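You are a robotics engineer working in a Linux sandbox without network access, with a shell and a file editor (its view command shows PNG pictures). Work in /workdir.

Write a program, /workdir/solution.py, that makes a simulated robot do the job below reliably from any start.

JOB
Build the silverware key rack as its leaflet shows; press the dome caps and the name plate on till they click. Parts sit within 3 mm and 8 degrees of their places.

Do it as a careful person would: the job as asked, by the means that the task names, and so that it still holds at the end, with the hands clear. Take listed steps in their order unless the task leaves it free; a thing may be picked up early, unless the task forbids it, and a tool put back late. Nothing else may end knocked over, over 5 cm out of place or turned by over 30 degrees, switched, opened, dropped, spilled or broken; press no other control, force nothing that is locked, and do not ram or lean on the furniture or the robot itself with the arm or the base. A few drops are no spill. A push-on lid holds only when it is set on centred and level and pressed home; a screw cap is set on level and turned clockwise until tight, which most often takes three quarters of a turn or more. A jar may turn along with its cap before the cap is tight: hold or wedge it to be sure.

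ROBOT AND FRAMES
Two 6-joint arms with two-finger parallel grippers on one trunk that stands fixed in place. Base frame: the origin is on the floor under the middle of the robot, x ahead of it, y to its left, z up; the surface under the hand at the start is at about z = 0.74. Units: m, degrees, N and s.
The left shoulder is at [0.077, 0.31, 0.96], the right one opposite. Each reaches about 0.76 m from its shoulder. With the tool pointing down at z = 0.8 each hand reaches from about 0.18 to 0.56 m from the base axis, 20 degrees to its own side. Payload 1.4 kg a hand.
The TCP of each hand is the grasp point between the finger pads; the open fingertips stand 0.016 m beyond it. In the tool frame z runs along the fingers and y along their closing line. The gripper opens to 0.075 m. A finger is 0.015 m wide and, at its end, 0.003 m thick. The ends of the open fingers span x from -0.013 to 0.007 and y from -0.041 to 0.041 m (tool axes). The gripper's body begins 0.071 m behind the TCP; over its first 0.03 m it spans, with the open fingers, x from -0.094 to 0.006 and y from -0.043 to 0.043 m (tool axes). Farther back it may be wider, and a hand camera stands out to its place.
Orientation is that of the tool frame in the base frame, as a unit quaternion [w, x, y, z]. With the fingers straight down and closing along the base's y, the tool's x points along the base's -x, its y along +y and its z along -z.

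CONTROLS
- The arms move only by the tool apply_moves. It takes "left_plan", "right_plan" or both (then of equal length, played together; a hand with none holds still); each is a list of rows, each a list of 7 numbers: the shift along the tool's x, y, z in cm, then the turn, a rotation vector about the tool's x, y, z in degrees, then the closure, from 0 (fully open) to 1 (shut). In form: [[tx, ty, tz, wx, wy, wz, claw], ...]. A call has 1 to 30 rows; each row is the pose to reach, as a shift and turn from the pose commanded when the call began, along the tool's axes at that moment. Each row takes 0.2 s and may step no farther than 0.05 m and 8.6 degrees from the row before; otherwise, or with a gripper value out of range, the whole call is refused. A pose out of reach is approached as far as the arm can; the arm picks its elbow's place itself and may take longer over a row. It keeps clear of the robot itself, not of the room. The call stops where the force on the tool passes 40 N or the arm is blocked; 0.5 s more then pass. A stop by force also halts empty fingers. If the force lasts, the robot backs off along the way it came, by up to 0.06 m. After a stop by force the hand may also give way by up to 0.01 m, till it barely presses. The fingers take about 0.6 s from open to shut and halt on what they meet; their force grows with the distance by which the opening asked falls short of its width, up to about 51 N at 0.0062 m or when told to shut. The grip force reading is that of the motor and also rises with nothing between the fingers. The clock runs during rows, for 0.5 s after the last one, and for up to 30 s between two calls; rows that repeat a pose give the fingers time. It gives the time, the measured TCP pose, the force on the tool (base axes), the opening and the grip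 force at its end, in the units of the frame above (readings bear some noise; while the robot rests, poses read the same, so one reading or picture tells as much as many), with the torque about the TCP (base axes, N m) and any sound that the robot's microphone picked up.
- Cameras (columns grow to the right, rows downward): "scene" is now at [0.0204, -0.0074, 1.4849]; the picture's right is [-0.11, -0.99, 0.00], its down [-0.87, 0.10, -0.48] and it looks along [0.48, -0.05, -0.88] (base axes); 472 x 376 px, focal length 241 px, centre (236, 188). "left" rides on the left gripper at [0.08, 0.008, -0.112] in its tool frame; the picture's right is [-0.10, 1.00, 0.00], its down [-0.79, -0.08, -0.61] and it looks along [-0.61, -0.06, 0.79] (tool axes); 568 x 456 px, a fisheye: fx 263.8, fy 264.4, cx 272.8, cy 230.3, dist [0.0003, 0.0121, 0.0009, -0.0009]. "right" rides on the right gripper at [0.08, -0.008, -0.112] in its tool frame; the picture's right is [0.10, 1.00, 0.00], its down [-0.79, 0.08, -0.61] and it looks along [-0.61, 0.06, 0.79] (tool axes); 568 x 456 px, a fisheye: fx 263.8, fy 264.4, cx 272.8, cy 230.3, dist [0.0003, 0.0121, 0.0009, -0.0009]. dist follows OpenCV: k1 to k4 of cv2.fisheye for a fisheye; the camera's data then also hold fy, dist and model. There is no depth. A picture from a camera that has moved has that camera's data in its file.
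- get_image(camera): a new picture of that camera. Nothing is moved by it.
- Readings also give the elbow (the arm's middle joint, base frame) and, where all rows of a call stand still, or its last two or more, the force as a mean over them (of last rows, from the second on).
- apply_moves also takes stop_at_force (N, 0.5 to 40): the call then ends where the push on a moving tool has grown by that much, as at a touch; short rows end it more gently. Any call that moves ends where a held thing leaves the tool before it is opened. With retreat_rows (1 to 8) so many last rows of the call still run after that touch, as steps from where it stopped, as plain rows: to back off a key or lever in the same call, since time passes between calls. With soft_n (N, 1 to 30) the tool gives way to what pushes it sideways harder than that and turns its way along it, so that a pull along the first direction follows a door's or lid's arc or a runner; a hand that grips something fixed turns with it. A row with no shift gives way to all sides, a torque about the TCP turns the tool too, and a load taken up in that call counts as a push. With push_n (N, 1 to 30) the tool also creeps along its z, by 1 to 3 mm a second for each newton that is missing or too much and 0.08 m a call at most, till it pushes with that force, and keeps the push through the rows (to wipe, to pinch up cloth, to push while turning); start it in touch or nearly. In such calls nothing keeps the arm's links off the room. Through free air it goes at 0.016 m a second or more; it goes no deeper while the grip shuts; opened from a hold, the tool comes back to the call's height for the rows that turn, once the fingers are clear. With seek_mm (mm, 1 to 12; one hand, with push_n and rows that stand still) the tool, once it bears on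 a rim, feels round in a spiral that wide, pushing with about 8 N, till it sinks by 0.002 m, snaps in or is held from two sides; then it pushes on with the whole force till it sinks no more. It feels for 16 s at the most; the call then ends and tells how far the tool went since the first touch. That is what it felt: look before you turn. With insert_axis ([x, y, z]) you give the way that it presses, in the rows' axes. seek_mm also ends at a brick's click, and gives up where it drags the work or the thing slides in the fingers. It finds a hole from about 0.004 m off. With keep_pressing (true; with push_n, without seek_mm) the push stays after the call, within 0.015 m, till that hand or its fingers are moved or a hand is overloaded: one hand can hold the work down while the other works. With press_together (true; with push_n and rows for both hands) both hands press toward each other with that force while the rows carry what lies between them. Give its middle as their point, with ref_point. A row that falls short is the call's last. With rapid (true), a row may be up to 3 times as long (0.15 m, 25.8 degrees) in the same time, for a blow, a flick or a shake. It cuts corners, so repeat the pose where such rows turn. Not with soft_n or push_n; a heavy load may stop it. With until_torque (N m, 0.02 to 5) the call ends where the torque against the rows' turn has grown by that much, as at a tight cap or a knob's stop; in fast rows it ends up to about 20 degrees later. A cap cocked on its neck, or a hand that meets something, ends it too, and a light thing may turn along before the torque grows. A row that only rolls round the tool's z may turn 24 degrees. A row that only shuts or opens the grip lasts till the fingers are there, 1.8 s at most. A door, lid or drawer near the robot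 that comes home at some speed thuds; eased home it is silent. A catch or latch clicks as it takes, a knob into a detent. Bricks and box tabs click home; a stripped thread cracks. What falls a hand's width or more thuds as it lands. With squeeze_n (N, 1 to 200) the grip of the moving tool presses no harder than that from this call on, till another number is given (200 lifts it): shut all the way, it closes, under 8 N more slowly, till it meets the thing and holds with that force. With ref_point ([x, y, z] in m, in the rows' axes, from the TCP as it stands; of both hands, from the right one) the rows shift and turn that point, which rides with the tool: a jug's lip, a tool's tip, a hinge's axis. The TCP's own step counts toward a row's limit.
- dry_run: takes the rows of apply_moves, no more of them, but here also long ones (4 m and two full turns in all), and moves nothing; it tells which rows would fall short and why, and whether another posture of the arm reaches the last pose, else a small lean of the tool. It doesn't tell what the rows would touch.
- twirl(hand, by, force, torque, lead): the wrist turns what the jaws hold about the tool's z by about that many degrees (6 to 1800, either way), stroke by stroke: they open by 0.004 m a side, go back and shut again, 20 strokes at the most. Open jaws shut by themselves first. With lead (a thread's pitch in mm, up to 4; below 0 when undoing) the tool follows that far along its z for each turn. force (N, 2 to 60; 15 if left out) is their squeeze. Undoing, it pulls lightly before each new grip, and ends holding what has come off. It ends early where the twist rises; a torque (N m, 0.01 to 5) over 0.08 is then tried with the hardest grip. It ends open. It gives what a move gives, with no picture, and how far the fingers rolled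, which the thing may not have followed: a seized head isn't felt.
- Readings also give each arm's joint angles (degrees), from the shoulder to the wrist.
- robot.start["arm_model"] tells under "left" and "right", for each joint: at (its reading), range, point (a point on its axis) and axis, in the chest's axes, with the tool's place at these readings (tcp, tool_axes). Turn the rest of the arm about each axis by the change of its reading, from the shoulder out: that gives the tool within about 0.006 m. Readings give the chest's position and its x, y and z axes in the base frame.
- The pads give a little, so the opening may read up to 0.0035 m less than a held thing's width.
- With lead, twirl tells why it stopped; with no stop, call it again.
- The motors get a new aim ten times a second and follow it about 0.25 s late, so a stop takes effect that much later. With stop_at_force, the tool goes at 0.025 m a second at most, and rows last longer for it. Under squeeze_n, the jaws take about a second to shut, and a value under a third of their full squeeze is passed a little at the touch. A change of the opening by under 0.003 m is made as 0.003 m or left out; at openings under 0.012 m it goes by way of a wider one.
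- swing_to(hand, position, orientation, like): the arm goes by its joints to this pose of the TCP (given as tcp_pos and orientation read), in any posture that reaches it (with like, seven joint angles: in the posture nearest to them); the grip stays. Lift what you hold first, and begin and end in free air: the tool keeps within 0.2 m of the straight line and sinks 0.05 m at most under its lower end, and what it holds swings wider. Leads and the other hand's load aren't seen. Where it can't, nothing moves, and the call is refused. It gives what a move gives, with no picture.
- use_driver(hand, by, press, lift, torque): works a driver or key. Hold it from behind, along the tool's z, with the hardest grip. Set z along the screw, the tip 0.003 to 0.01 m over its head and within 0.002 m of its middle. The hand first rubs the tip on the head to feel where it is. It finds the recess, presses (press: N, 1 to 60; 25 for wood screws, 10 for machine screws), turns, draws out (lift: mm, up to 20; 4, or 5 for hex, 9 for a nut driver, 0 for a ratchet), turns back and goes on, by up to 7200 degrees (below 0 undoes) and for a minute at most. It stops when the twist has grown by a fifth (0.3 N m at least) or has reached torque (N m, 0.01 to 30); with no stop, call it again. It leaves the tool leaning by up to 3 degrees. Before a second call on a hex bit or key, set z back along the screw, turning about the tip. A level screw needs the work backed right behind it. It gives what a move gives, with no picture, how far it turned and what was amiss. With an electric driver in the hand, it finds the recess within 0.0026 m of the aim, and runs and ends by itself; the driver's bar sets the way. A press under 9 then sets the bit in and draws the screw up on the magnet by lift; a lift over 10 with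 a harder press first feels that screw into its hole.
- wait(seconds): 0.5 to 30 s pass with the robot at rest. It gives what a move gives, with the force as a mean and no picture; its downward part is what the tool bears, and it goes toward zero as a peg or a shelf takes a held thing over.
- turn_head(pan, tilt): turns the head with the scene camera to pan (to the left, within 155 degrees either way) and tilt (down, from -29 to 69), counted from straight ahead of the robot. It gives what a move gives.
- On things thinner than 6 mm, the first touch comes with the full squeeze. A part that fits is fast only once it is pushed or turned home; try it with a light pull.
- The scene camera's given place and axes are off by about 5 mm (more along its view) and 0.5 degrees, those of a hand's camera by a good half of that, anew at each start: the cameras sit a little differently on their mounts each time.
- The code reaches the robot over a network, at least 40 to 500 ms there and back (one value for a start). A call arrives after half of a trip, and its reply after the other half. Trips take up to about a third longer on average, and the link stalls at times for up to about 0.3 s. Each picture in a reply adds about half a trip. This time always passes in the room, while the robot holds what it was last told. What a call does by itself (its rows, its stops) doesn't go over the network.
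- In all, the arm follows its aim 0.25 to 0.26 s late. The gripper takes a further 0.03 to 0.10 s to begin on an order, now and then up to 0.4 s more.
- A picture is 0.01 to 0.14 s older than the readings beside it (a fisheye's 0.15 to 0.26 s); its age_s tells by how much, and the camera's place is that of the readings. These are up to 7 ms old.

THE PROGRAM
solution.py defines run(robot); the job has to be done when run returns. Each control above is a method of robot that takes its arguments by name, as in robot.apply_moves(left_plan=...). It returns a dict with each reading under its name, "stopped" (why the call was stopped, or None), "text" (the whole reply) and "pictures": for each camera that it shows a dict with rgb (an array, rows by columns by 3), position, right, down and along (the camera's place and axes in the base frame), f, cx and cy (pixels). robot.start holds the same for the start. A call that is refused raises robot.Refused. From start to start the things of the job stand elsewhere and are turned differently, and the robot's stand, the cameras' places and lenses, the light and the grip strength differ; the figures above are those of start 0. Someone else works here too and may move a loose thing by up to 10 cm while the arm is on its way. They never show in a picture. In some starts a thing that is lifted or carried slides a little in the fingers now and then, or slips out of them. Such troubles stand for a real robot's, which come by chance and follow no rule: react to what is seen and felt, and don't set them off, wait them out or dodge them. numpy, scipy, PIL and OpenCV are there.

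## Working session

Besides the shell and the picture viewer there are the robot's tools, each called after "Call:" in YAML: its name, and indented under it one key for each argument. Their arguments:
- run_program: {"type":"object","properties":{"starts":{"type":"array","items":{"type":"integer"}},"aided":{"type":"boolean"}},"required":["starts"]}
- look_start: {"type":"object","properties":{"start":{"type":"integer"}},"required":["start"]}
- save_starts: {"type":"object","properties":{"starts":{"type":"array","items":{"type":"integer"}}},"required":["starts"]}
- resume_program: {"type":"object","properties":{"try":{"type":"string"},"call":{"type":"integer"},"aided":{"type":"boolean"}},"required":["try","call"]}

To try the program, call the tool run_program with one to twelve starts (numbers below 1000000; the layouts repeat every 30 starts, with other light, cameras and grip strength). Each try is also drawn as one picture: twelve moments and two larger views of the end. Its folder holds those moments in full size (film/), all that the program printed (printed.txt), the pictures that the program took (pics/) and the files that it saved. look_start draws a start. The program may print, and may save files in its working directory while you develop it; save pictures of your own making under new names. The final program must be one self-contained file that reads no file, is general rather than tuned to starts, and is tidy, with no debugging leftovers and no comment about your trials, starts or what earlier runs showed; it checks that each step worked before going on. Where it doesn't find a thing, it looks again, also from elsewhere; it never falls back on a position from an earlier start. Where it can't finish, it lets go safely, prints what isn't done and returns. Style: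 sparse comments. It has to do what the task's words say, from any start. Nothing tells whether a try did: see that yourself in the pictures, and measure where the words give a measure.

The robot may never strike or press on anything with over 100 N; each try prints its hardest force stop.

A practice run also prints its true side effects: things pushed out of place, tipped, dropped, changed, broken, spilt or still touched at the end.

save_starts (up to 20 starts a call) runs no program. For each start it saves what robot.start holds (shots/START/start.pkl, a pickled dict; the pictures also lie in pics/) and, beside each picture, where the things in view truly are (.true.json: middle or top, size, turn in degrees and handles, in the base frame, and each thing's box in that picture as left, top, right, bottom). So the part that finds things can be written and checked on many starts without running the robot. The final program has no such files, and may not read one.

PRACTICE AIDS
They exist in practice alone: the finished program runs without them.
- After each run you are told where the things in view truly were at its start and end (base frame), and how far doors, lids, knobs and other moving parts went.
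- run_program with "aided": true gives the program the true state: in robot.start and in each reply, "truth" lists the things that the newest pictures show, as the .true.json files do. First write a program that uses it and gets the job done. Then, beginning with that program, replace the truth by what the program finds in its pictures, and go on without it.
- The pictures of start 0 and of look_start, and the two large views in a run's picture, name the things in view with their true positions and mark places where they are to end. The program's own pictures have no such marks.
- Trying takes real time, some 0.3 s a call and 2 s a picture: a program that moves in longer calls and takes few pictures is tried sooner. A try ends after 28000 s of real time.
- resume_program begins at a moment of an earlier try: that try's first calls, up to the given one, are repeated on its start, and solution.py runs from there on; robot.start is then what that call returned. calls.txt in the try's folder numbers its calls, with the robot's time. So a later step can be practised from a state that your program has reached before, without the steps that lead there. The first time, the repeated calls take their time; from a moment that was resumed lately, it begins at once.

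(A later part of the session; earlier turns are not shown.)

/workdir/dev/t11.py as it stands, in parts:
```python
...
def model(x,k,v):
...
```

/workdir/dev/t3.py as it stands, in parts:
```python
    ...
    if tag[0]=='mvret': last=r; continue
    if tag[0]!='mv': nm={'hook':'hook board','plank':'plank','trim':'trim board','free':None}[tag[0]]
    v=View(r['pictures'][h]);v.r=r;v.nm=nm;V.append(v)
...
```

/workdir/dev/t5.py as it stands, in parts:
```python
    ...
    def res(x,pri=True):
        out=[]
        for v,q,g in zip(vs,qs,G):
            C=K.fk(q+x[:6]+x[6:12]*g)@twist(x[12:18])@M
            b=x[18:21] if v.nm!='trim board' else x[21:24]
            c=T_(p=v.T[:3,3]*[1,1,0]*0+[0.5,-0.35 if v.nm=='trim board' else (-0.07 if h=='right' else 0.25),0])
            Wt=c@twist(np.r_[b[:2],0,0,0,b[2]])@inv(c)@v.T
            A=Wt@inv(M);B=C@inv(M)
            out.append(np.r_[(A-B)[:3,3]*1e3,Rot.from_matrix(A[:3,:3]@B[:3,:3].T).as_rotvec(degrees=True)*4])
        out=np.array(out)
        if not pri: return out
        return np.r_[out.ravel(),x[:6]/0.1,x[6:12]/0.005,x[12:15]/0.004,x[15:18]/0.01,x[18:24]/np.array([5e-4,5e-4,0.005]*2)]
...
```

```bash
mkdir -p /workdir/src && cd /workdir && rm dev/V.pkl && cat > src/a_core.py <<'E'
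"""Builds the silverware key rack: name plate, two forks, two spoons, four dome caps.

The arms' own readings are degrees off, so every hand picture is first matched to the plank and
the boards. Parts are then found by fitting their outlines, on the table and in the hand.
Lengths are in metres and angles in radians; shapes are written in millimetres.
"""
import itertools

import cv2
import numpy as np
from numpy.linalg import inv, norm
from scipy.spatial.transform import Rotation

MM = 1e-3
DEG = np.pi / 180
TABLE = 0.74
X, Y, Z = np.eye(3)


class Trouble(Exception):
    """A step did not work out."""


# ---------------------------------------------------------------- geometry

def pose(p=(0, 0, 0), w=(0, 0, 0)):
    T = np.eye(4)
    T[:3, :3] = cv2.Rodrigues(np.array(w, float))[0]
    T[:3, 3] = p
    return T


def turn(axis, angle):
    return pose(w=axis * angle)


def apply(T, points):
    return np.asarray(points) @ T[:3, :3].T + T[:3, 3]


def rotvec(R):
    return Rotation.from_matrix(R[:3, :3]).as_rotvec()


def gap(A, B):
    """Shift and turn, in world axes, that take pose B to pose A."""
    return np.r_[A[:3, 3] - B[:3, 3], rotvec(A[:3, :3] @ B[:3, :3].T)]


def nudge(T, d):
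    """Pose T shifted by d[:3] and turned about its own origin by d[3:], in world axes."""
    out = pose(w=d[3:] if len(d) > 3 else (0, 0, 0)) @ T
    out[:3, 3] = T[:3, 3] + d[:3]
    return out


def unit(v):
    return v / (norm(v, axis=-1, keepdims=True) + 1e-12)


def wrap(angle):
    return (angle + np.pi) % (2 * np.pi) - np.pi


def heading(v):
    return np.arctan2(v[1], v[0])


def tilt(T):
    return np.arccos(np.clip(T[2, 2], -1, 1))


def grid(*axes):
    return np.stack(np.meshgrid(*axes, indexing='ij'), -1)


def blur(image, sigma):
    return cv2.GaussianBlur(image, (0, 0), sigma)


# ---------------------------------------------------------------- pictures

class View:
    """A picture with its lens and the camera's pose T."""

    def __init__(self, picture):
        rgb = picture['rgb'].astype(np.float32)
        self.f = np.array([picture['f'], picture.get('fy', picture['f'])])
        self.centre = np.array([picture['cx'], picture['cy']]) - 0.5
        self.dist = picture.get('dist')
        self.T = pose(picture['position'])
        axes = np.array([picture['right'], picture['down'], picture['along']]).T
        self.T[:3, :3] = Rotation.from_matrix(axes).as_matrix()
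        self.rgb = blur(rgb, 0.6)
        log = np.log(blur(rgb, 0.8) + 4)
        self.red = log[..., 0] - log[..., 1]
        self.yellow = log[..., 1] - log[..., 2]
        self.free = np.zeros(rgb.shape[:2], np.float32)
        self.free[3:-3, 3:-3] = 1
        if self.dist is not None:
            rows, cols = np.indices(self.free.shape)
            self.free[np.hypot(cols - self.centre[0], rows - self.centre[1]) > 285] = 0

    @property
    def eye(self):
        return self.T[:3, 3]

    def project(self, points):
        P = (np.asarray(points) - self.eye) @ self.T[:3, :3]
        if self.dist is None:
            return P[..., :2] / P[..., 2:] * self.f + self.centre
        r = np.hypot(P[..., 0], P[..., 1]) + 1e-12
        angle = np.arctan2(r, P[..., 2])
        bent = np.minimum(angle, 1.5) ** 2
        angle = angle * np.polyval([*self.dist[::-1], 1], bent)
        return P[..., :2] * (angle / r)[..., None] * self.f + self.centre

    def sample(self, image, uv, mode=cv2.INTER_LINEAR):
        at = uv.reshape(-1, uv.shape[-2], 2).astype(np.float32)
        return cv2.remap(image, at, None, mode).reshape(uv.shape[:-1] + image.shape[2:])

    def sees(self, points):
        return self.sample(self.free, self.project(points)) > 0.9

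    def hide(self, points, margin=3):
        """Marks the convex body around these points as blocking the view."""
        hull = cv2.convexHull(np.round(self.project(points)).astype(np.int32))
        cv2.fillConvexPoly(self.free, hull, 0)
        cv2.polylines(self.free, [hull], True, 0, 2 * margin)

    def lines(self, points, tangents):
        """Pixels of edge points, their normals, and pixels along the normal per metre moved."""
        uv = self.project(points)
        slope = (self.project(points[:, None] + 1e-5 * np.eye(3)) - uv[:, None]) / 1e-5
        along = unit(np.einsum('nk,nkc->nc', tangents, slope))
        normal = np.c_[-along[:, 1], along[:, 0]]
        return uv, normal, np.einsum('nkc,nc->nk', slope, normal)

    def profile(self, image, uv, normal, steps):
        return self.sample(image, uv[:, None] + steps[..., None] * normal[:, None], cv2.INTER_CUBIC)

    def step_edges(self, image, uv, normal, reach, least):
        """Offsets along the normals to where the image falls by at least so much."""
        steps = np.arange(-reach - 3, reach + 3.01, 0.5)
        a = self.profile(image, uv, normal, steps)
        free = self.profile(self.free, uv, normal, steps) > 0.5
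        fall = (a[:, :-12] - a[:, 12:] + a[:, 3:-9] - a[:, 9:-3] + a[:, 5:-7] - a[:, 7:-5]) / 2.5
        fall *= free[:, :-12] & free[:, 12:]
        steps = steps[6:-6]
        best = (fall * np.exp(-0.5 * (steps / reach) ** 2)).argmax(1)
        offset = steps[best]
        near = np.arange(-3, 3.01, 0.25)
        colour = self.profile(self.rgb, uv, normal, offset[:, None] + near)
        level = np.einsum('nsc,nc->ns', colour, colour[:, :4].mean(1) - colour[:, -4:].mean(1))
        weight = np.maximum(-np.diff(level), 0) ** 2 + 1e-9
        return offset + weight @ (near[1:] - 0.125) / weight.sum(1), fall[np.arange(len(uv)), best] > least
E
cat > src/b_shapes.py <<'E'


# ---------------------------------------------------------------- shapes

STUDS = [np.array([x, -5.5, 0]) * MM for x in (-105, -35, 35, 105)]
STUD_HEIGHT = 8 * MM
GUIDE_Y = -45 * MM
PLATE_SEAT = np.array([0, 47, 0]) * MM
PINS = np.array([[*s[:2], 2.75 * MM, STUD_HEIGHT] for s in STUDS]
                + [[x * MM, PLATE_SEAT[1], 2 * MM, 4 * MM] for x in (-48, 48)]
                + [[s[0] + x * MM, GUIDE_Y, 1.5 * MM, 6 * MM] for s in STUDS for x in (-6.5, 6.5)])
SLABS = {'plank': (0.145, 0.065, 0.018), 'hook board': (0.125, 0.065, 0.008), 'trim board': (0.1, 0.065, 0.008)}
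CORNERS = np.array([[1, -1], [1, 1], [-1, 1], [-1, -1]])

FINGER_BACK = np.array([[-11.5, 0, 11], [-27.4, 0.45, -10], [-45.3, 0.45, -38]]) * MM
FINGER_FRONT = np.array([[5.4, 3.2, 14], [5.6, 5.4, 0], [5.6, 7.8, -12], [5.7, 15.3, -30], [3.5, 25.1, -48]]) * MM
FINGER_TIP = np.array([[5.6, 0, 16], [5.6, 2.5, 16], [-9.5, 0, 16], [-9.5, 2.5, 16]]) * MM
FINGER_ROOT = np.array([[5, 0, -30], [4, 0, -60], [3, 33, -60], [-56, 0, -60], [-56, 28, -60]]) * MM
TIP = 16 * MM


def finger(points, side, opening):
    return (points + Y * opening / 2) * [1, side, 1]


def slab_edges(name, eye, step=4 * MM):
    """Outline of a slab against the table: points, tangents and the side that each lies on."""
    a, b, height = SLABS[name]
    corners = np.c_[CORNERS * [a, b], np.zeros(4)]
    out = []
    for side, (p, q) in enumerate(zip(corners, np.roll(corners, -1, 0))):
        along = unit(q - p)
        t = np.arange(step, norm(q - p) - step / 2, step)
        drop = height if (eye - p) @ np.cross(along, Z) > 0 else 0
        out.append((p + t[:, None] * along - drop * Z, np.tile(along, (len(t), 1)), np.full(len(t), side)))
    return [np.concatenate(part) for part in zip(*out)]
E
cat > src/c_arm.py <<'E'


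# ---------------------------------------------------------------- arms

class Chain:
    """Kinematics of one arm."""
    JOINTS = [0, 1, 3, 4, 5, 6]

    def __init__(self, model, chest):
        self.zero = np.radians(model['at'])[self.JOINTS]
        self.limits = np.radians(model['range'])[self.JOINTS]
        self.points = np.array(model['point'])[self.JOINTS] + chest
        self.axes = unit(np.array(model['axis'])[self.JOINTS])
        self.tool = pose(np.add(model['tcp'], chest))
        self.tool[:3, :3] = Rotation.from_matrix(np.array(model['tool_axes']).T).as_matrix()

    def forward(self, q):
        """Tool pose and Jacobian."""
        R, t, axes, points = np.eye(3), np.zeros(3), [], []
        for axis, point, angle in zip(self.axes, self.points, q - self.zero):
            axes.append(R @ axis)
            points.append(R @ point + t)
            R = R @ cv2.Rodrigues(axis * angle)[0]
            t = points[-1] - R @ point
        T = pose(t)
        T[:3, :3] = R
        T = T @ self.tool
        return T, np.hstack([np.cross(axes, T[:3, 3] - np.array(points)), axes]).T

    def inverse(self, T, q=None):
        """Joint angles for a pose, or None where the arm is too short. Limits are not checked."""
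        if q is None:
            swing = heading(T[:3, 3] - self.points[0])
            q = np.array([-swing, 0.4, 1.6, 1.1, np.pi / 2, wrap(heading(-T[:3, 0]) - swing)])
        weight = np.array([1, 1, 1, 0.2, 0.2, 0.2])
        for _ in range(25):
            now, J = self.forward(q)
            error, J = gap(T, now) * weight, J * weight[:, None]
            if norm(error) < 1e-5:
                return wrap(q)
            step = np.linalg.solve(J.T @ J + 1e-6 * np.eye(6), J.T @ error)
            q = q + step * min(1, 0.5 / np.abs(step).max())
        return None


def tool_pose(position, camera, lean=(0, 0, 0)):
    """Fingers down with the camera toward this heading, then leant by a rotation vector."""
    return pose(position, lean) @ turn(Z, camera) @ turn(X, np.pi)


class Arm:
    """One arm. Poses given to it are world poses; `bias` is how far its joints misread."""
    FRICTION = np.array([0.45, 1.6, -0.9, 0.8, 0.7, 0.7]) * DEG
    SHAKE = (0.7, 1.4, 1.4, -1.24, -1.24, 1.08, 1.08, -0.92, -0.92, 0.76, 0.76, -0.6, -0.6, 0, 0)

    def __init__(self, robot, side, bias):
        self.robot, self.side, self.bias = robot, side, bias
        self.sign = 1 if side == 'left' else -1
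        self.chain = Chain(robot.start['arm_model'][side], np.array(robot.start['chest position']))
        self.fix = np.eye(4)
        self.trim = np.zeros(6)
        self.closure = 0
        self.mount = None
        self.held = None
        self.note(robot.start)
        self.aim = self.q.copy()
        self.seen_at = self.q.copy()

    def note(self, reply):
        self.reply = reply
        self.read = pose(reply[self.side + '_tcp_pos'])
        self.read[:3, :3] = Rotation.from_quat(np.roll(reply[self.side + '_orientation'], -1)).as_matrix()
        angles = np.radians(reply[self.side + '_joint angles'])[Chain.JOINTS]
        exact = self.chain.inverse(self.read, angles)
        self.q = angles if exact is None else exact
        self.opening = reply[self.side + '_grip_width']
        return reply

    def at(self, q):
        return self.fix @ self.chain.forward(q + self.bias)[0]

    @property
    def tool(self):
        return self.at(self.q)

    def solve(self, T, margin=2 * DEG):
        """Joint readings at which the tool is at T, or None out of reach."""
        q = self.chain.inverse(inv(self.fix) @ T)
        if q is None:
            return None
        q = q - self.bias
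        low, high = self.chain.limits.T
        return q if np.all((q > low + margin) & (q < high - margin)) and q[2] < 158 * DEG - margin else None

    def joints(self, T):
        q = self.solve(T, 0)
        if q is None:
            raise Trouble('a place is out of reach')
        return q

    def play(self, path, **options):
        """Runs through joint waypoints, one a row."""
        for first in range(0, len(path), 30):
            chunk = path[first:first + 30]
            start = inv(self.chain.forward(self.aim)[0])
            steps = [start @ self.chain.forward(q)[0] for q in chunk]
            rows = [[*(d[:3, 3] * 100), *(rotvec(d) / DEG), self.closure] for d in steps]
            self.note(self.robot.apply_moves(**{self.side + '_plan': rows}, **options))
            self.aim = chunk[-1].copy()
            if self.reply['stopped']:
                break
        return self.reply

    def ramp(self, start, end, step=0.04):
        """Joint waypoints along which the tool goes straight."""
        A, B = self.chain.forward(start)[0], self.chain.forward(end)[0]
        count = int(max(norm(gap(A, B)[:3]) / step, norm(end - start) / (150 * DEG * step))) + 1
        while True:
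            path, poses = [], [A]
            for t in np.arange(1, count + 1) / count:
                q = start + t * (end - start)
                T = self.chain.forward(q)[0]
                T[:3, 3] = A[:3, 3] + t * (B[:3, 3] - A[:3, 3])
                straight = self.chain.inverse(T, q)
                path.append(q if straight is None or straight[2] > 160 * DEG else straight)
                poses.append(self.chain.forward(path[-1])[0])
            steps = np.array([gap(a, b) for a, b in zip(poses, poses[1:])])
            if norm(steps[:, :3], axis=1).max() < 0.048 and norm(steps[:, 3:], axis=1).max() < 8.3 * DEG:
                return path
            count += 1

    def sync(self):
        """Makes the command known again, in free air, after the robot has changed it by itself."""
        T = self.read
        self.aim = self.q.copy()
        self.note(self.robot.swing_to(
            hand=self.side, position=list(T[:3, 3]), like=list(self.reply[self.side + '_joint angles']),
            orientation=list(np.roll(Rotation.from_matrix(T[:3, :3]).as_quat(), 1))))

    def go(self, *poses, step=0.04, **options):
        path = [self.aim]
        for T in poses:
            path += self.ramp(path[-1], self.joints(T) + self.trim, step)
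        return self.play(path[1:] + path[-1:] * 2, **options)

    def settle(self, T, within=1.0 * MM, tries=4):
        """Goes to T exactly: a dying shake leaves each joint in the middle of its friction."""
        goal = self.joints(T)
        for _ in range(tries):
            aim = goal + self.trim
            shake = [aim + a * self.FRICTION for a in self.SHAKE]
            self.play(self.ramp(self.aim, shake[0], 0.015)[:-1] + shake)
            self.trim += 0.5 * np.clip(goal - self.q, -DEG, DEG)
            miss = gap(T, self.tool)
            if norm(miss * [1, 1, 0.5, 0.05, 0.05, 0.05]) < within:
                break

    def grip(self, opening, **options):
        self.closure = float(np.clip(1 - opening / 0.075, 0, 1))
        return self.play([self.aim] * 3, **options)

    def picture(self):
        view = View(self.robot.get_image(camera=self.side)['pictures'][self.side])
        if self.mount is None:
            self.mount = inv(self.read) @ view.T
        view.T = self.tool @ self.mount
        return view

    def mask(self, view):
        for side in (1, -1):
            for body in ((FINGER_TIP, FINGER_BACK[:2], FINGER_FRONT[:3]),
                         (FINGER_BACK[1:], FINGER_FRONT[2:], FINGER_ROOT)):
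                view.hide(apply(self.tool, finger(np.vstack(body), side, self.opening)))
        view.free[305:] = 0
E
cat > src/d_world.py <<'E'


# ---------------------------------------------------------------- where the plank, boards and hands are

def find_slabs(view):
    """Finds the plank and the two boards in a picture from the head: (x, y, yaw) by name."""
    cell = 2.5 * MM
    spots = grid(np.arange(0.12, 0.82, cell), np.arange(-0.66, 0.72, cell), [TABLE + 0.01])[:, :, 0]
    uv = view.project(spots)
    free = view.sample(view.free, uv) > 0.9
    red = view.sample(view.red, uv)
    light = np.log(view.sample(view.rgb, uv).mean(-1) + 4)
    middle = free & (np.abs(spots[..., 0] - 0.45) < 0.2) & (np.abs(spots[..., 1]) < 0.4)
    green = middle & (red < np.percentile(red[middle], 50))
    red -= np.median(red[green])
    light -= np.median(light[green])
    wood = np.clip((red - 0.2) / 0.12, -1, 1) * free
    dark = np.clip((0.12 - light) / 0.15, -1, 1)
    found = {}
    for name in SLABS:
        half = np.array(SLABS[name][:2])
        shade = dark if name == 'plank' else -dark
        inner = np.where(free, np.minimum(wood, shade), 0).astype(np.float32)
        outer = np.maximum(wood, -0.5).astype(np.float32)
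        offsets = grid(*[np.arange(-70, 71) * cell] * 2)
        best = (-np.inf,)
        for yaw in np.arange(0, np.pi, 3 * DEG):
            out = (np.abs(offsets @ turn(Z, yaw)[:2, :2]) - half).max(-1)
            body = np.where(out < -0.015, 0.25, out < 0).astype(np.float32)
            rim = ((out > 2 * MM) & (out < 12 * MM)).astype(np.float32)
            score = cv2.filter2D(inner, -1, body / body.sum()) - cv2.filter2D(outer, -1, rim / rim.sum())
            at = np.unravel_index(score.argmax(), score.shape)
            best = max(best, (score[at], *spots[at][:2], yaw))
        if best[0] > 0.55:
            found[name] = np.array(best[1:])
            taken = (np.abs((spots[..., :2] - best[1:3]) @ turn(Z, best[3])[:2, :2]) - half).max(-1) < 3 * MM
            wood[taken] = -1
    return found


class World:
    """Kalman filter over the joint errors of both arms and the places of the three slabs."""
    SLOT = {'left': slice(0, 6), 'right': slice(6, 12),
            'plank': slice(12, 15), 'hook board': slice(15, 18), 'trim board': slice(18, 21)}

    def __init__(self, robot):
        self.x = np.zeros(21)
        self.P = np.eye(21) * (2.5 * DEG) ** 2
        self.known = set()
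        self.arms = [Arm(robot, side, self.x[self.SLOT[side]]) for side in ('left', 'right')]

    def slab(self, name):
        """Pose of the middle of a slab's top."""
        x, y, yaw = self.x[self.SLOT[name]]
        return pose((x, y, TABLE + SLABS[name][2]), Z * yaw)

    def put(self, name, place, shift=8 * MM, angle=3 * DEG):
        slot = self.SLOT[name]
        self.x[slot] = place
        self.P[slot] = self.P[:, slot] = 0
        self.loosen(name, shift, angle)
        self.known.add(name)

    def loosen(self, name, shift, angle):
        slot = self.SLOT[name]
        self.P[slot, slot] += np.diag([shift, shift, angle]) ** 2

    def register(self, arm, view):
        """Matches a hand picture to the slabs. Returns how well each side in view was found."""
        slot = self.SLOT[arm.side]
        moved = np.abs(arm.q - arm.seen_at)
        arm.seen_at = arm.q.copy()
        self.P[slot, slot] += np.diag(np.minimum(0.05 * DEG + 0.05 * moved, 0.3 * DEG + 0.008 * moved) ** 2)
        for name in self.known:
            self.loosen(name, 0.2 * MM, 0.1 * DEG)
        prior = np.r_[self.x, np.zeros(6)]
        P = np.diag(np.r_[np.zeros(21), [1 * MM] * 3, [0.2 * DEG] * 3] ** 2)
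        P[:21, :21] = self.P
        information, state = inv(P), prior.copy()

        def adopt():
            self.x[:] = state[:21]
            T, J = arm.chain.forward(arm.q + arm.bias)
            arm.fix = nudge(T, state[21:]) @ inv(T)
            view.T = arm.tool @ arm.mount
            return J

        def sensitivity(name, points, slope):
            H = np.zeros((len(points), 27))
            H[:, 21:] = -np.c_[slope, np.cross(points - arm.tool[:3, 3], slope)]
            H[:, slot] = H[:, 21:] @ jacobian
            lever = points - self.slab(name)[:3, 3]
            H[:, self.SLOT[name]] = np.c_[slope[:, :2], np.cross(lever, slope)[:, 2]]
            return H

        jacobian = adopt()
        base = np.percentile(view.red[view.free > 0], 15)
        wood = np.clip(view.red - base, 0.08, 0.36)
        found, spread = {}, 40
        for level in (40, 30, 20, 12, 8, 5, 3, 3, 3):
            if level > 1.5 * spread + 3:
                continue
            rows, spread = [], 0
            for name in self.known:
                T = self.slab(name)
                points, tangents, sides = slab_edges(name, apply(inv(T), view.eye))
                points = apply(T, points)
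                keep = view.sees(points) & (norm(points - view.eye, axis=1) < 0.42)
                if keep.sum() < 5:
                    continue
                points, sides = points[keep], sides[keep]
                uv, normal, slope = view.lines(points, tangents[keep] @ T[:3, :3].T)
                H = sensitivity(name, points, slope)
                doubt = 3 * np.sqrt(np.einsum('ni,ij,nj->n', H, P, H)).max()
                spread = max(spread, doubt)
                offset, ok = view.step_edges(wood, uv, normal, min(level, int(doubt) + 4), 0.09)
                rows.append((H, offset, ok))
                hit = ok & (np.abs(offset) < 1.2)
                found[name] = [(hit[sides == s].sum(), (sides == s).sum()) for s in range(4)]
            if not rows:
                break
            H, offset, ok = [np.concatenate(part) for part in zip(*rows)]
            scale, step = max(level / 3 - 0.5, 0.5), np.zeros(27)
            for _ in range(4):
                weight = ok / (1 + ((offset - H @ step) / scale) ** 2) ** 2 / (2 * scale) ** 2
                total = information + H.T @ (H * weight[:, None])
                step = np.linalg.solve(total, H.T @ (weight * offset) + information @ (prior - state))
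            state += step
            jacobian = adopt()
            self.P = inv(total)[:21, :21]
        return found
E
cat > build.py <<'E'
import sys,glob
parts=[f for f in sorted(glob.glob('/workdir/src/[a-y]_*.py'))]
src=''.join(open(f).read() for f in parts)
open('/workdir/dev/sol.py','w').write(src)
if len(sys.argv)>1:
    if sys.argv[1]!='final': src+='\n\n'+open('/workdir/exp/dbg.py').read()+'\n'+open(f'/workdir/exp/{sys.argv[1]}.py').read()
    open('/workdir/solution.py','w').write(src)
E
mkdir -p exp; python3 build.py; cat > dev/u1.py <<'E'
import sys,pickle,json,time; sys.path.insert(0,'/workdir/dev')
from sol import *
np.set_printoptions(suppress=True,precision=1,linewidth=200)
for st in range(30):
    s=pickle.load(open(f'/workdir/shots/{st}/start.pkl','rb'))
    t=json.load(open(f'/workdir/shots/{st}/pics/000_scene.true.json'))['things']
    t0=time.time();f=find_slabs(View(s['pictures']['scene']));o=[]
    for n in SLABS:
        x=[x for x in t if x['name'].endswith(n)]
        if n in f and x: x=x[0];o.append(np.r_[(f[n][:2]-x['centre'][:2])*1e3,(f[n][2]/DEG-x['yaw']+90)%180-90])
        else:o.append('---')
    print(st,*o,round(time.time()-t0,1))
E
python3 dev/u1.py
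```

```text
0 [-12.    2.5   0. ] [-9.   0.5 -1. ] [-12.5   5.    0. ] 2.1
1 [-2.5 -2.5 -1. ] [-4. -9.  1.] [-1.   2.5  0. ] 2.1
2 [-9.5 -3.5  0. ] --- [-7.5 -2.5  0. ] 2.1
3 [3. 1. 1.] [ 0.5 -0.5  1. ] [7.5 2.5 0. ] 2.2
4 [-2.5 -4.5  0. ] [ 1.  -5.5  0. ] [-2.5 -5.   0. ] 2.2
5 [-2. -2.  1.] [  -5. -587.   -2.] --- 2.1
6 [9.5 5.5 2. ] [12.5  5.   0. ] [10. 10.  0.] 2.0
7 [-4.5 -0.   1. ] [-6.5 -0.   0. ] [-5. -0.  0.] 2.0
8 [-5.5 -0.5  0. ] [-4. -3.  1.] [-7.5  5.   0. ] 2.0
9 [-0.5 -4.5  1. ] [-2.5 -5.   1. ] [ 0.  -2.5  0. ] 2.1
10 [2.5 2.5 0. ] [2.5 5.5 0. ] [7.5 2.5 3. ] 2.0
11 [2.5 7.5 0. ] [ 5.   6.5 -1. ] [0.  7.5 0. ] 2.0
12 [-4.5  3.5  2. ] [-7. -0. -1.] [-2.5  7.5  0. ] 2.1
13 [4.5 2.5 0. ] --- [5. 4. 1.] 2.0
14 [ 7. -0.  0.] [ 5.  -0.5  0. ] [6.5 1.  1. ] 2.0
15 [-2.5 -0.   0. ] [-4.5 -2.5  1. ] --- 2.0
16 [5.5 1.5 1. ] [8.5 2.5 0. ] [5.  2.5 0. ] 2.1
17 [-8.5 -4.   2. ] [-10.5 -10.5  -1. ] --- 2.1
18 [-6.   1.5  2. ] [-5.  -0.5 -1. ] --- 2.2
19 [-6.  4.  2.] [-7.   3.5  1. ] --- 2.3
20 [-20.    1.5   1. ] [-22.  -6.   0.] [-17.5   7.5   0. ] 2.2
21 [ 3.  -9.5  0. ] [  2.5 -13.    1. ] --- 2.2
22 [  2. -10.  -1.] [  2. -12.  -1.] --- 2.1
23 [-8.   5.5  3. ] [-11.5  -0.    1. ] [-7.5 15.   0. ] 2.1
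24 [-1.  -5.5  0. ] [ 0. -9.  0.] --- 2.1
25 [ 3.5 -2.   1. ] --- [ 7.5 -0.   0. ] 2.1
26 [-3.   1.5  0. ] [-2. -0.  0.] [-5.  5.  0.] 2.2
27 [ 0.5 -0.5  1. ] [ 0.5  0.5 -1. ] --- 2.1
28 [-11.    7.5   1. ] [-15.   5.   0.] [-9.5  8.   0. ] 2.2
29 [-12.   2.   0.] [-10.    2.5   0. ] [-11.5   3.5   0. ] 2.3
```

```bash
cd /workdir && cat > exp/dbg.py <<'E'
import pickle as _pk, os as _os, sys as _sys
np.set_printoptions(suppress=True, precision=1, linewidth=200)
E
cat > exp/data1.py <<'E'
def aim_at(arm, target, dist, camera=None, row=16*DEG):
    for lean in np.arange(0, 50, 5) * DEG:
        out = heading(target - arm.chain.points[0])
        T = tool_pose((0,0,0), out + np.pi if camera is None else camera, -lean * np.array([-np.sin(out), np.cos(out), 0]))
        eye = np.array([0.08, 0, -0.111]); ray = np.array([-np.sin(row), 0, np.cos(row)])
        T[:3, 3] = target - T[:3, :3] @ (eye + dist * ray)
        if arm.solve(T, 6*DEG) is not None and T[2,3]>0.80: return T
def run(robot):
    w = World(robot); log=[]
    def park(a): a.go(tool_pose((0.25, a.sign*0.34, 1.04), np.pi))
    for a in w.arms: park(a)
    r=robot.turn_head(pan=0, tilt=55); robot.wait(seconds=0.5)
    g=robot.get_image(camera='scene'); truth={str(t['name'])+str(t['centre']):t for t in g['truth']}
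    f=find_slabs(View(g['pictures']['scene'])); print(f)
    for n in f: w.put(n,f[n],12*MM)
    D=dict(start={k:v for k,v in robot.start.items() if k!='pictures'},scene=g,views=log)
    def shot(a,T,tag):
        if T is None: return
        a.go(T); a.play([a.aim])
        g=robot.get_image(camera=a.side); log.append(dict(side=a.side,reply={k:v for k,v in a.reply.items() if k!='pictures'},pic=g['pictures'][a.side],truth=g['truth'],tag=tag))
        v=View(g['pictures'][a.side])
        if a.mount is None: a.mount=inv(a.read)@v.T
        v.T=a.tool@a.mount; a.mask(v)
        print(tag,w.register(a,v),a.bias/DEG)
    for a,b,key in zip(w.arms,('hook board','trim board'),(('fork','spoon'),('cap',))):
        c=w.slab(b)[:3,3]
        shot(a,aim_at(a,c-[.03,0,0],0.30),'survey')
        shot(a,aim_at(a,c+[.04,0,0],0.25),'survey')
        things=[t for t in g['truth'] if any(k in t['name'] for k in key)]
        things.sort(key=lambda t:-t.get('tilt',0)-(0 if 'cap' in key else abs(wrap((t['yaw']+90)*DEG))))
        for t in things[:2]:
            p=np.array(t['centre']); p[2]=0.75; out=heading(p-a.chain.points[0])
            for d in (-45,45): shot(a,aim_at(a,p,0.19,out+np.pi+d*DEG),'close')
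            if t is things[0]: a.grip(0.035)
        a.grip(0.0 if a.side=='left' else 0.075)
        shot(a,aim_at(a,w.slab('plank')[:3,3],0.22),'plank')
        a.go(nudge(a.tool,Z*0.05)); a.grip(0.075); park(a)
    _pk.dump(D,open('data.pkl','wb'))
E
python3 build.py data1
```

```text
(no output)
```

Call:
run_program:
  starts: [34,49]
  aided: true

```text
start 34: the program crashed; ended at 0 s after 0 calls; force stops 0; side effects: none; picture: runs/009_start34/film.png
truly, at the start (base frame, m): key rack plank middle [0.465, -0.063, 0.749], turned -93.0 degrees; spoon hook middle [0.535, 0.223, 0.769], turned -81.0 degrees; fork hook middle [0.453, 0.376, 0.768], turned 73.0 degrees; fork hook middle [0.529, 0.282, 0.769], turned -81.0 degrees; spoon hook middle [0.545, 0.164, 0.769], turned -81.0 degrees; dome cap middle [0.546, -0.463, 0.747], turned 107.0 degrees; dome cap middle [0.548, -0.254, 0.755], turned 94.0 degrees; dome cap middle [0.589, -0.244, 0.747], turned -153.0 degrees; dome cap middle [0.417, -0.432, 0.747], turned -58.0 degrees; name plate middle [0.545, -0.35, 0.762], turned -90.0 degrees; trim board middle [0.51, -0.35, 0.75], turned -90.0 degrees; hook board middle [0.534, 0.253, 0.744], turned -81.0 degrees
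truly, at the end (base frame, m): key rack plank middle [0.465, -0.063, 0.749], turned -93.0 degrees; spoon hook middle [0.535, 0.223, 0.769], turned -81.0 degrees; fork hook middle [0.453, 0.376, 0.768], turned 73.0 degrees; fork hook middle [0.529, 0.282, 0.769], turned -81.0 degrees; spoon hook middle [0.545, 0.164, 0.769], turned -81.0 degrees; dome cap middle [0.546, -0.463, 0.747], turned 107.0 degrees; dome cap middle [0.548, -0.254, 0.755], turned 94.0 degrees; dome cap middle [0.589, -0.244, 0.747], turned -153.0 degrees; dome cap middle [0.417, -0.432, 0.747], turned -58.0 degrees; name plate middle [0.545, -0.35, 0.762], turned -90.0 degrees; trim board middle [0.51, -0.35, 0.75], turned -90.0 degrees; hook board middle [0.534, 0.253, 0.744], turned -81.0 degrees
Traceback (most recent call last):
  File "solution.py", line 513, in run
    for a in w.arms: park(a)
                     ~~~~^^^
  File "solution.py", line 512, in park
    def park(a): a.go(tool_pose((0.25, a.sign*0.34, 1.04), np.pi))
                 ~~~~^^^^^^^^^^^^^^^^^^^^^^^^^^^^^^^^^^^^^^^^^^^^^
  File "solution.py", line 335, in go
    path += self.ramp(path[-1], self.joints(T) + self.trim, step)
                                ~~~~~~~~~~~^^^
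  File "solution.py", line 290, in joints
    raise Trouble('a place is out of reach')
<run_path>.Trouble: a place is out of reach

start 49: the program crashed; ended at 0 s after 0 calls; force stops 0; side effects: none; picture: runs/009_start49/film.png
truly, at the start (base frame, m): key rack plank middle [0.466, -0.064, 0.749], turned 178.0 degrees; spoon hook middle [0.51, 0.218, 0.769], turned -88.0 degrees; fork hook middle [0.442, 0.37, 0.77], turned -104.0 degrees; fork hook middle [0.612, 0.3, 0.752], turned 85.0 degrees; spoon hook middle [0.512, 0.159, 0.769], turned -88.0 degrees; dome cap middle [0.499, -0.461, 0.747], turned 29.0 degrees; dome cap middle [0.492, -0.292, 0.755], turned 56.0 degrees; dome cap middle [0.478, -0.374, 0.755], turned -90.0 degrees; dome cap middle [0.586, -0.416, 0.747], turned 1.0 degrees; name plate middle [0.545, -0.35, 0.762], turned -90.0 degrees; trim board middle [0.51, -0.35, 0.75], turned -90.0 degrees; hook board middle [0.512, 0.249, 0.744], turned -88.0 degrees
truly, at the end (base frame, m): key rack plank middle [0.466, -0.064, 0.749], turned 178.0 degrees; spoon hook middle [0.51, 0.218, 0.769], turned -88.0 degrees; fork hook middle [0.442, 0.37, 0.77], turned -104.0 degrees; fork hook middle [0.612, 0.3, 0.752], turned 85.0 degrees; spoon hook middle [0.512, 0.159, 0.769], turned -88.0 degrees; dome cap middle [0.499, -0.461, 0.747], turned 29.0 degrees; dome cap middle [0.492, -0.292, 0.755], turned 56.0 degrees; dome cap middle [0.478, -0.374, 0.755], turned -90.0 degrees; dome cap middle [0.586, -0.416, 0.747], turned 1.0 degrees; name plate middle [0.545, -0.35, 0.762], turned -90.0 degrees; trim board middle [0.51, -0.35, 0.75], turned -90.0 degrees; hook board middle [0.512, 0.249, 0.744], turned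 -88.0 degrees
Traceback (most recent call last):
  File "solution.py", line 513, in run
    for a in w.arms: park(a)
                     ~~~~^^^
  File "solution.py", line 512, in park
    def park(a): a.go(tool_pose((0.25, a.sign*0.34, 1.04), np.pi))
                 ~~~~^^^^^^^^^^^^^^^^^^^^^^^^^^^^^^^^^^^^^^^^^^^^^
  File "solution.py", line 335, in go
    path += self.ramp(path[-1], self.joints(T) + self.trim, step)
                                ~~~~~~~~~~~^^^
  File "solution.py", line 290, in joints
    raise Trouble('a place is out of reach')
<run_path>.Trouble: a place is out of reach
```

```bash
cd /workdir && cat > dev/mock.py <<'E'
import sys,pickle,json,time; sys.path.insert(0,'/workdir/dev')
from sol import *
np.set_printoptions(suppress=True,precision=1,linewidth=200)
class R:
    def __init__(s,st=0): s.start=pickle.load(open(f'/workdir/shots/{st}/start.pkl','rb'))
E
cat > /tmp/v.py <<'E'
import sys; sys.path.insert(0,'/workdir/dev')
from mock import *
w=World(R());a=w.arms[0]
for z in (0.76,0.8,0.85,0.9,0.95,1.0,1.05):
    o=[]
    for l in (-30,-20,-10,0,10,20,30,40):
        ok=[r for r in np.arange(0.1,0.8,0.01) if a.solve(tool_pose((0.06+r,0.3,z),np.pi,-Y*l*DEG),4*DEG) is not None]
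        o.append('%d:%.2f-%.2f'%(l,min(ok),max(ok)) if ok else '%d:---------'%l)
    print(z,*o)
for st in range(30):
    s=R(st).start;print(s['left_tcp_pos'],s['right_tcp_pos'],s['head pan, tilt'],end=' | ' if st%2==0 else '\n')
E
python3 /tmp/v.py
```

```text
0.76 -30:0.10-0.34 -20:0.10-0.39 -10:0.11-0.44 0:0.15-0.49 10:0.19-0.53 20:0.24-0.57 30:0.28-0.61 40:0.32-0.65
0.8 -30:0.10-0.32 -20:0.10-0.38 -10:0.10-0.43 0:0.14-0.48 10:0.18-0.52 20:0.22-0.57 30:0.27-0.61 40:0.31-0.65
0.85 -30:0.10-0.29 -20:0.10-0.35 -10:0.10-0.41 0:0.10-0.47 10:0.14-0.51 20:0.18-0.56 30:0.24-0.60 40:0.29-0.64
0.9 -30:0.10-0.23 -20:0.10-0.31 -10:0.10-0.38 0:0.10-0.44 10:0.10-0.49 20:0.10-0.54 30:0.15-0.58 40:0.23-0.63
0.95 -30:--------- -20:0.10-0.21 -10:0.10-0.31 0:0.10-0.40 10:0.10-0.47 20:0.10-0.52 30:0.10-0.56 40:0.10-0.61
1.0 -30:--------- -20:--------- -10:--------- 0:0.14-0.32 10:0.10-0.42 20:0.10-0.49 30:0.10-0.54 40:0.10-0.59
1.05 -30:--------- -20:--------- -10:--------- 0:--------- 10:0.20-0.31 20:0.13-0.43 30:0.10-0.50 40:0.10-0.55
[0.2727, 0.4502, 1.0152] [0.2523, -0.4786, 0.9726] [-6.4, 61.3] | [0.2677, 0.453, 1.0059] [0.2574, -0.4711, 0.9521] [2.7, 47.5]
[0.3217, 0.0777, 0.9559] [0.3094, -0.5428, 0.9573] [-8.7, 47.5] | [0.2414, 0.4888, 1.0178] [0.2782, -0.4339, 0.9515] [-1.4, 63.5]
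[0.2783, 0.4453, 0.955] [0.3041, -0.5505, 0.9568] [-1.8, 49.9] | [0.2982, 0.1454, 1.0155] [0.2606, -0.4685, 0.9538] [6.3, 51.3]
[0.3173, 0.5303, 0.9562] [0.2691, -0.4563, 0.9546] [5.9, 53.2] | [0.2519, 0.4814, 0.9768] [0.2713, -0.4457, 1.0075] [-2.2, 52.2]
[0.2741, 0.5723, 0.9567] [0.29, -0.418, 0.9848] [4.7, 60.1] | [0.2743, 0.574, 0.9565] [0.2902, -0.4181, 0.9927] [9.2, 66.6]
[0.2737, 0.449, 1.0083] [0.2519, -0.4788, 0.9529] [7.1, 64.3] | [0.287, 0.421, 0.9511] [0.2311, -0.5018, 0.9906] [-13.3, 64.9]
[0.3002, 0.552, 0.9569] [0.2753, -0.4378, 0.9794] [13.5, 55.1] | [0.3421, 0.1956, 0.9556] [0.2715, -0.4502, 0.9534] [9.4, 57.0]
[0.2795, 0.4347, 0.9877] [0.2959, -0.5516, 0.9587] [-3.0, 62.0] | [0.2704, 0.4554, 0.9751] [0.3102, -0.1174, 0.956] [-5.8, 62.9]
[0.2773, 0.4401, 0.9521] [0.2406, -0.4804, 1.0186] [-5.2, 54.9] | [0.3266, 0.5207, 0.9573] [0.2617, -0.4636, 0.9736] [-1.1, 68.8]
[0.2501, 0.4738, 0.9885] [0.2726, -0.4501, 0.9522] [6.3, 52.9] | [0.279, 0.4428, 0.9535] [0.3648, -0.2102, 0.9559] [-3.5, 56.1]
[0.221, 0.5073, 1.0077] [0.2917, -0.411, 0.9522] [14.6, 49.7] | [0.2711, 0.4516, 1.0015] [0.2552, -0.4751, 1.0247] [-2.7, 56.1]
[0.2416, 0.5974, 0.9563] [0.2698, -0.0073, 0.9807] [21.9, 51.3] | [0.302, 0.5516, 0.9569] [0.2758, -0.4403, 0.9535] [-0.7, 65.3]
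[0.2871, 0.5643, 0.9575] [0.3177, -0.0986, 0.9564] [0.7, 48.7] | [0.3217, 0.0919, 0.9553] [0.2966, -0.5562, 0.9576] [3.5, 49.5]
[0.2412, 0.4819, 1.0125] [0.2793, -0.4418, 0.9541] [2.0, 59.3] | [0.2685, 0.4552, 1.0123] [0.3113, -0.1139, 0.9863] [-5.6, 61.0]
[0.2743, 0.4468, 0.9748] [0.2511, -0.4818, 0.9861] [4.9, 54.7] | [0.3199, 0.5266, 0.9561] [0.2657, -0.4616, 0.9538] [11.9, 53.7]
```

```bash
cd /workdir && sed -i 's/(0.25, a.sign\*0.34, 1.04), np.pi)/(0.27, a.sign*0.35, 1.0), np.pi, -Y*10*DEG)/' exp/data1.py && python3 build.py data1
```

```text
(no output)
```

Call:
run_program:
  starts: [52]
  aided: true

```text
start 52: the program crashed; ended at 71 s after 54 calls; force stops 0; side effects: none; picture: runs/010_start52/film.png
truly, at the start (base frame, m): key rack plank middle [0.463, 0.15, 0.749], turned -26.0 degrees; spoon hook middle [0.542, 0.437, 0.769], turned -74.0 degrees; fork hook middle [0.513, 0.57, 0.769], turned 83.0 degrees; fork hook middle [0.529, 0.496, 0.769], turned -74.0 degrees; spoon hook middle [0.558, 0.38, 0.769], turned -74.0 degrees; dome cap middle [0.461, -0.099, 0.755], turned 35.0 degrees; dome cap middle [0.52, -0.042, 0.755], turned 73.0 degrees; dome cap middle [0.442, -0.18, 0.755], turned -20.0 degrees; dome cap middle [0.438, -0.255, 0.747], turned -8.0 degrees; name plate middle [0.539, -0.129, 0.762], turned -91.0 degrees; trim board middle [0.504, -0.128, 0.75], turned -91.0 degrees; hook board middle [0.538, 0.467, 0.744], turned -74.0 degrees
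truly, at the end (base frame, m): key rack plank middle [0.463, 0.15, 0.749], turned -26.0 degrees; spoon hook middle [0.542, 0.437, 0.769], turned -74.0 degrees; fork hook middle [0.513, 0.57, 0.769], turned 83.0 degrees; fork hook middle [0.529, 0.496, 0.769], turned -74.0 degrees; spoon hook middle [0.558, 0.38, 0.769], turned -74.0 degrees; dome cap middle [0.461, -0.099, 0.755], turned 35.0 degrees; dome cap middle [0.52, -0.042, 0.755], turned 73.0 degrees; name plate middle [0.539, -0.129, 0.762], turned -91.0 degrees; trim board middle [0.504, -0.128, 0.75], turned -91.0 degrees; key rack leaflet middle [0.777, 0.197, 0.873], turned -96.0 degrees; hook board middle [0.538, 0.467, 0.744], turned -74.0 degrees
trim board': [(np.int64(25), np.int64(31)), (np.int64(48), np.int64(49)), (np.int64(31), np.int64(31)), (np.int64(48), np.int64(48))], 'plank': [(np.int64(0), np.int64(0)), (np.int64(42), np.int64(42)), (np.int64(0), np.int64(0)), (np.int64(0), np.int64(0))]} [-1.1 -0.3  0.8  0.6 -0.1  1.5]
survey {'trim board': [(np.int64(12), np.int64(31)), (np.int64(4), np.int64(38)), (np.int64(27), np.int64(27)), (np.int64(49), np.int64(49))], 'plank': [(np.int64(0), np.int64(0)), (np.int64(60), np.int64(60)), (np.int64(29), np.int64(30)), (np.int64(0), np.int64(0))]} [-0.7 -0.5  1.3  0.9 -0.2  1.7]
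close {'trim board': [(np.int64(7), np.int64(13)), (np.int64(34), np.int64(40)), (np.int64(20), np.int64(25)), (np.int64(47), np.int64(47))]} [-0.8 -0.2  0.5  0.8 -0.4  1.6]
close {'trim board': [(np.int64(0), np.int64(0)), (np.int64(10), np.int64(15)), (np.int64(10), np.int64(19)), (np.int64(13), np.int64(13))]} [-1.1  0.   0.3  0.8 -0.5  1. ]
close {'trim board': [(np.int64(22), np.int64(31)), (np.int64(46), np.int64(49)), (np.int64(31), np.int64(31)), (np.int64(24), np.int64(24))], 'plank': [(np.int64(0), np.int64(0)), (np.int64(41), np.int64(41)), (np.int64(20), np.int64(31)), (np.int64(0), np.int64(27))]} [-1.4  0.   0.4  0.8 -0.6  1.2]
close {'trim board': [(np.int64(17), np.int64(18)), (np.int64(31), np.int64(34)), (np.int64(0), np.int64(0)), (np.int64(48), np.int64(48))], 'plank': [(np.int64(0), np.int64(0)), (np.int64(15), np.int64(18)), (np.int64(0), np.int64(0)), (np.int64(0), np.int64(0))]} [-1.5  0.5  0.3  0.9 -0.6  1. ]
plank {'trim board': [(np.int64(10), np.int64(10)), (np.int64(0), np.int64(0)), (np.int64(0), np.int64(0)), (np.int64(0), np.int64(2))], 'plank': [(np.int64(31), np.int64(31)), (np.int64(0), np.int64(71)), (np.int64(15), np.int64(31)), (np.int64(71), np.int64(71))]} [-1.1  0.3 -0.2  1.7 -0.7  0.8]
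Traceback (most recent call last):
  File "solution.py", line 539, in run
    a.go(nudge(a.tool,Z*0.05)); a.grip(0.075); park(a)
    ~~~~^^^^^^^^^^^^^^^^^^^^^^
  File "solution.py", line 335, in go
    path += self.ramp(path[-1], self.joints(T) + self.trim, step)
                                ~~~~~~~~~~~^^^
  File "solution.py", line 290, in joints
    raise Trouble('a place is out of reach')
<run_path>.Trouble: a place is out of reach
```

```bash
cd /workdir && sed -i "s/a.go(nudge(a.tool,Z\*0.05)); a.grip(0.075); park(a)/a.grip(0.075); park(a)/; s/print(tag,w.register(a,v),a.bias\/DEG)/w.register(a,v)/; s/; print(f)//" exp/data1.py && python3 build.py data1
```

```text
(no output)
```

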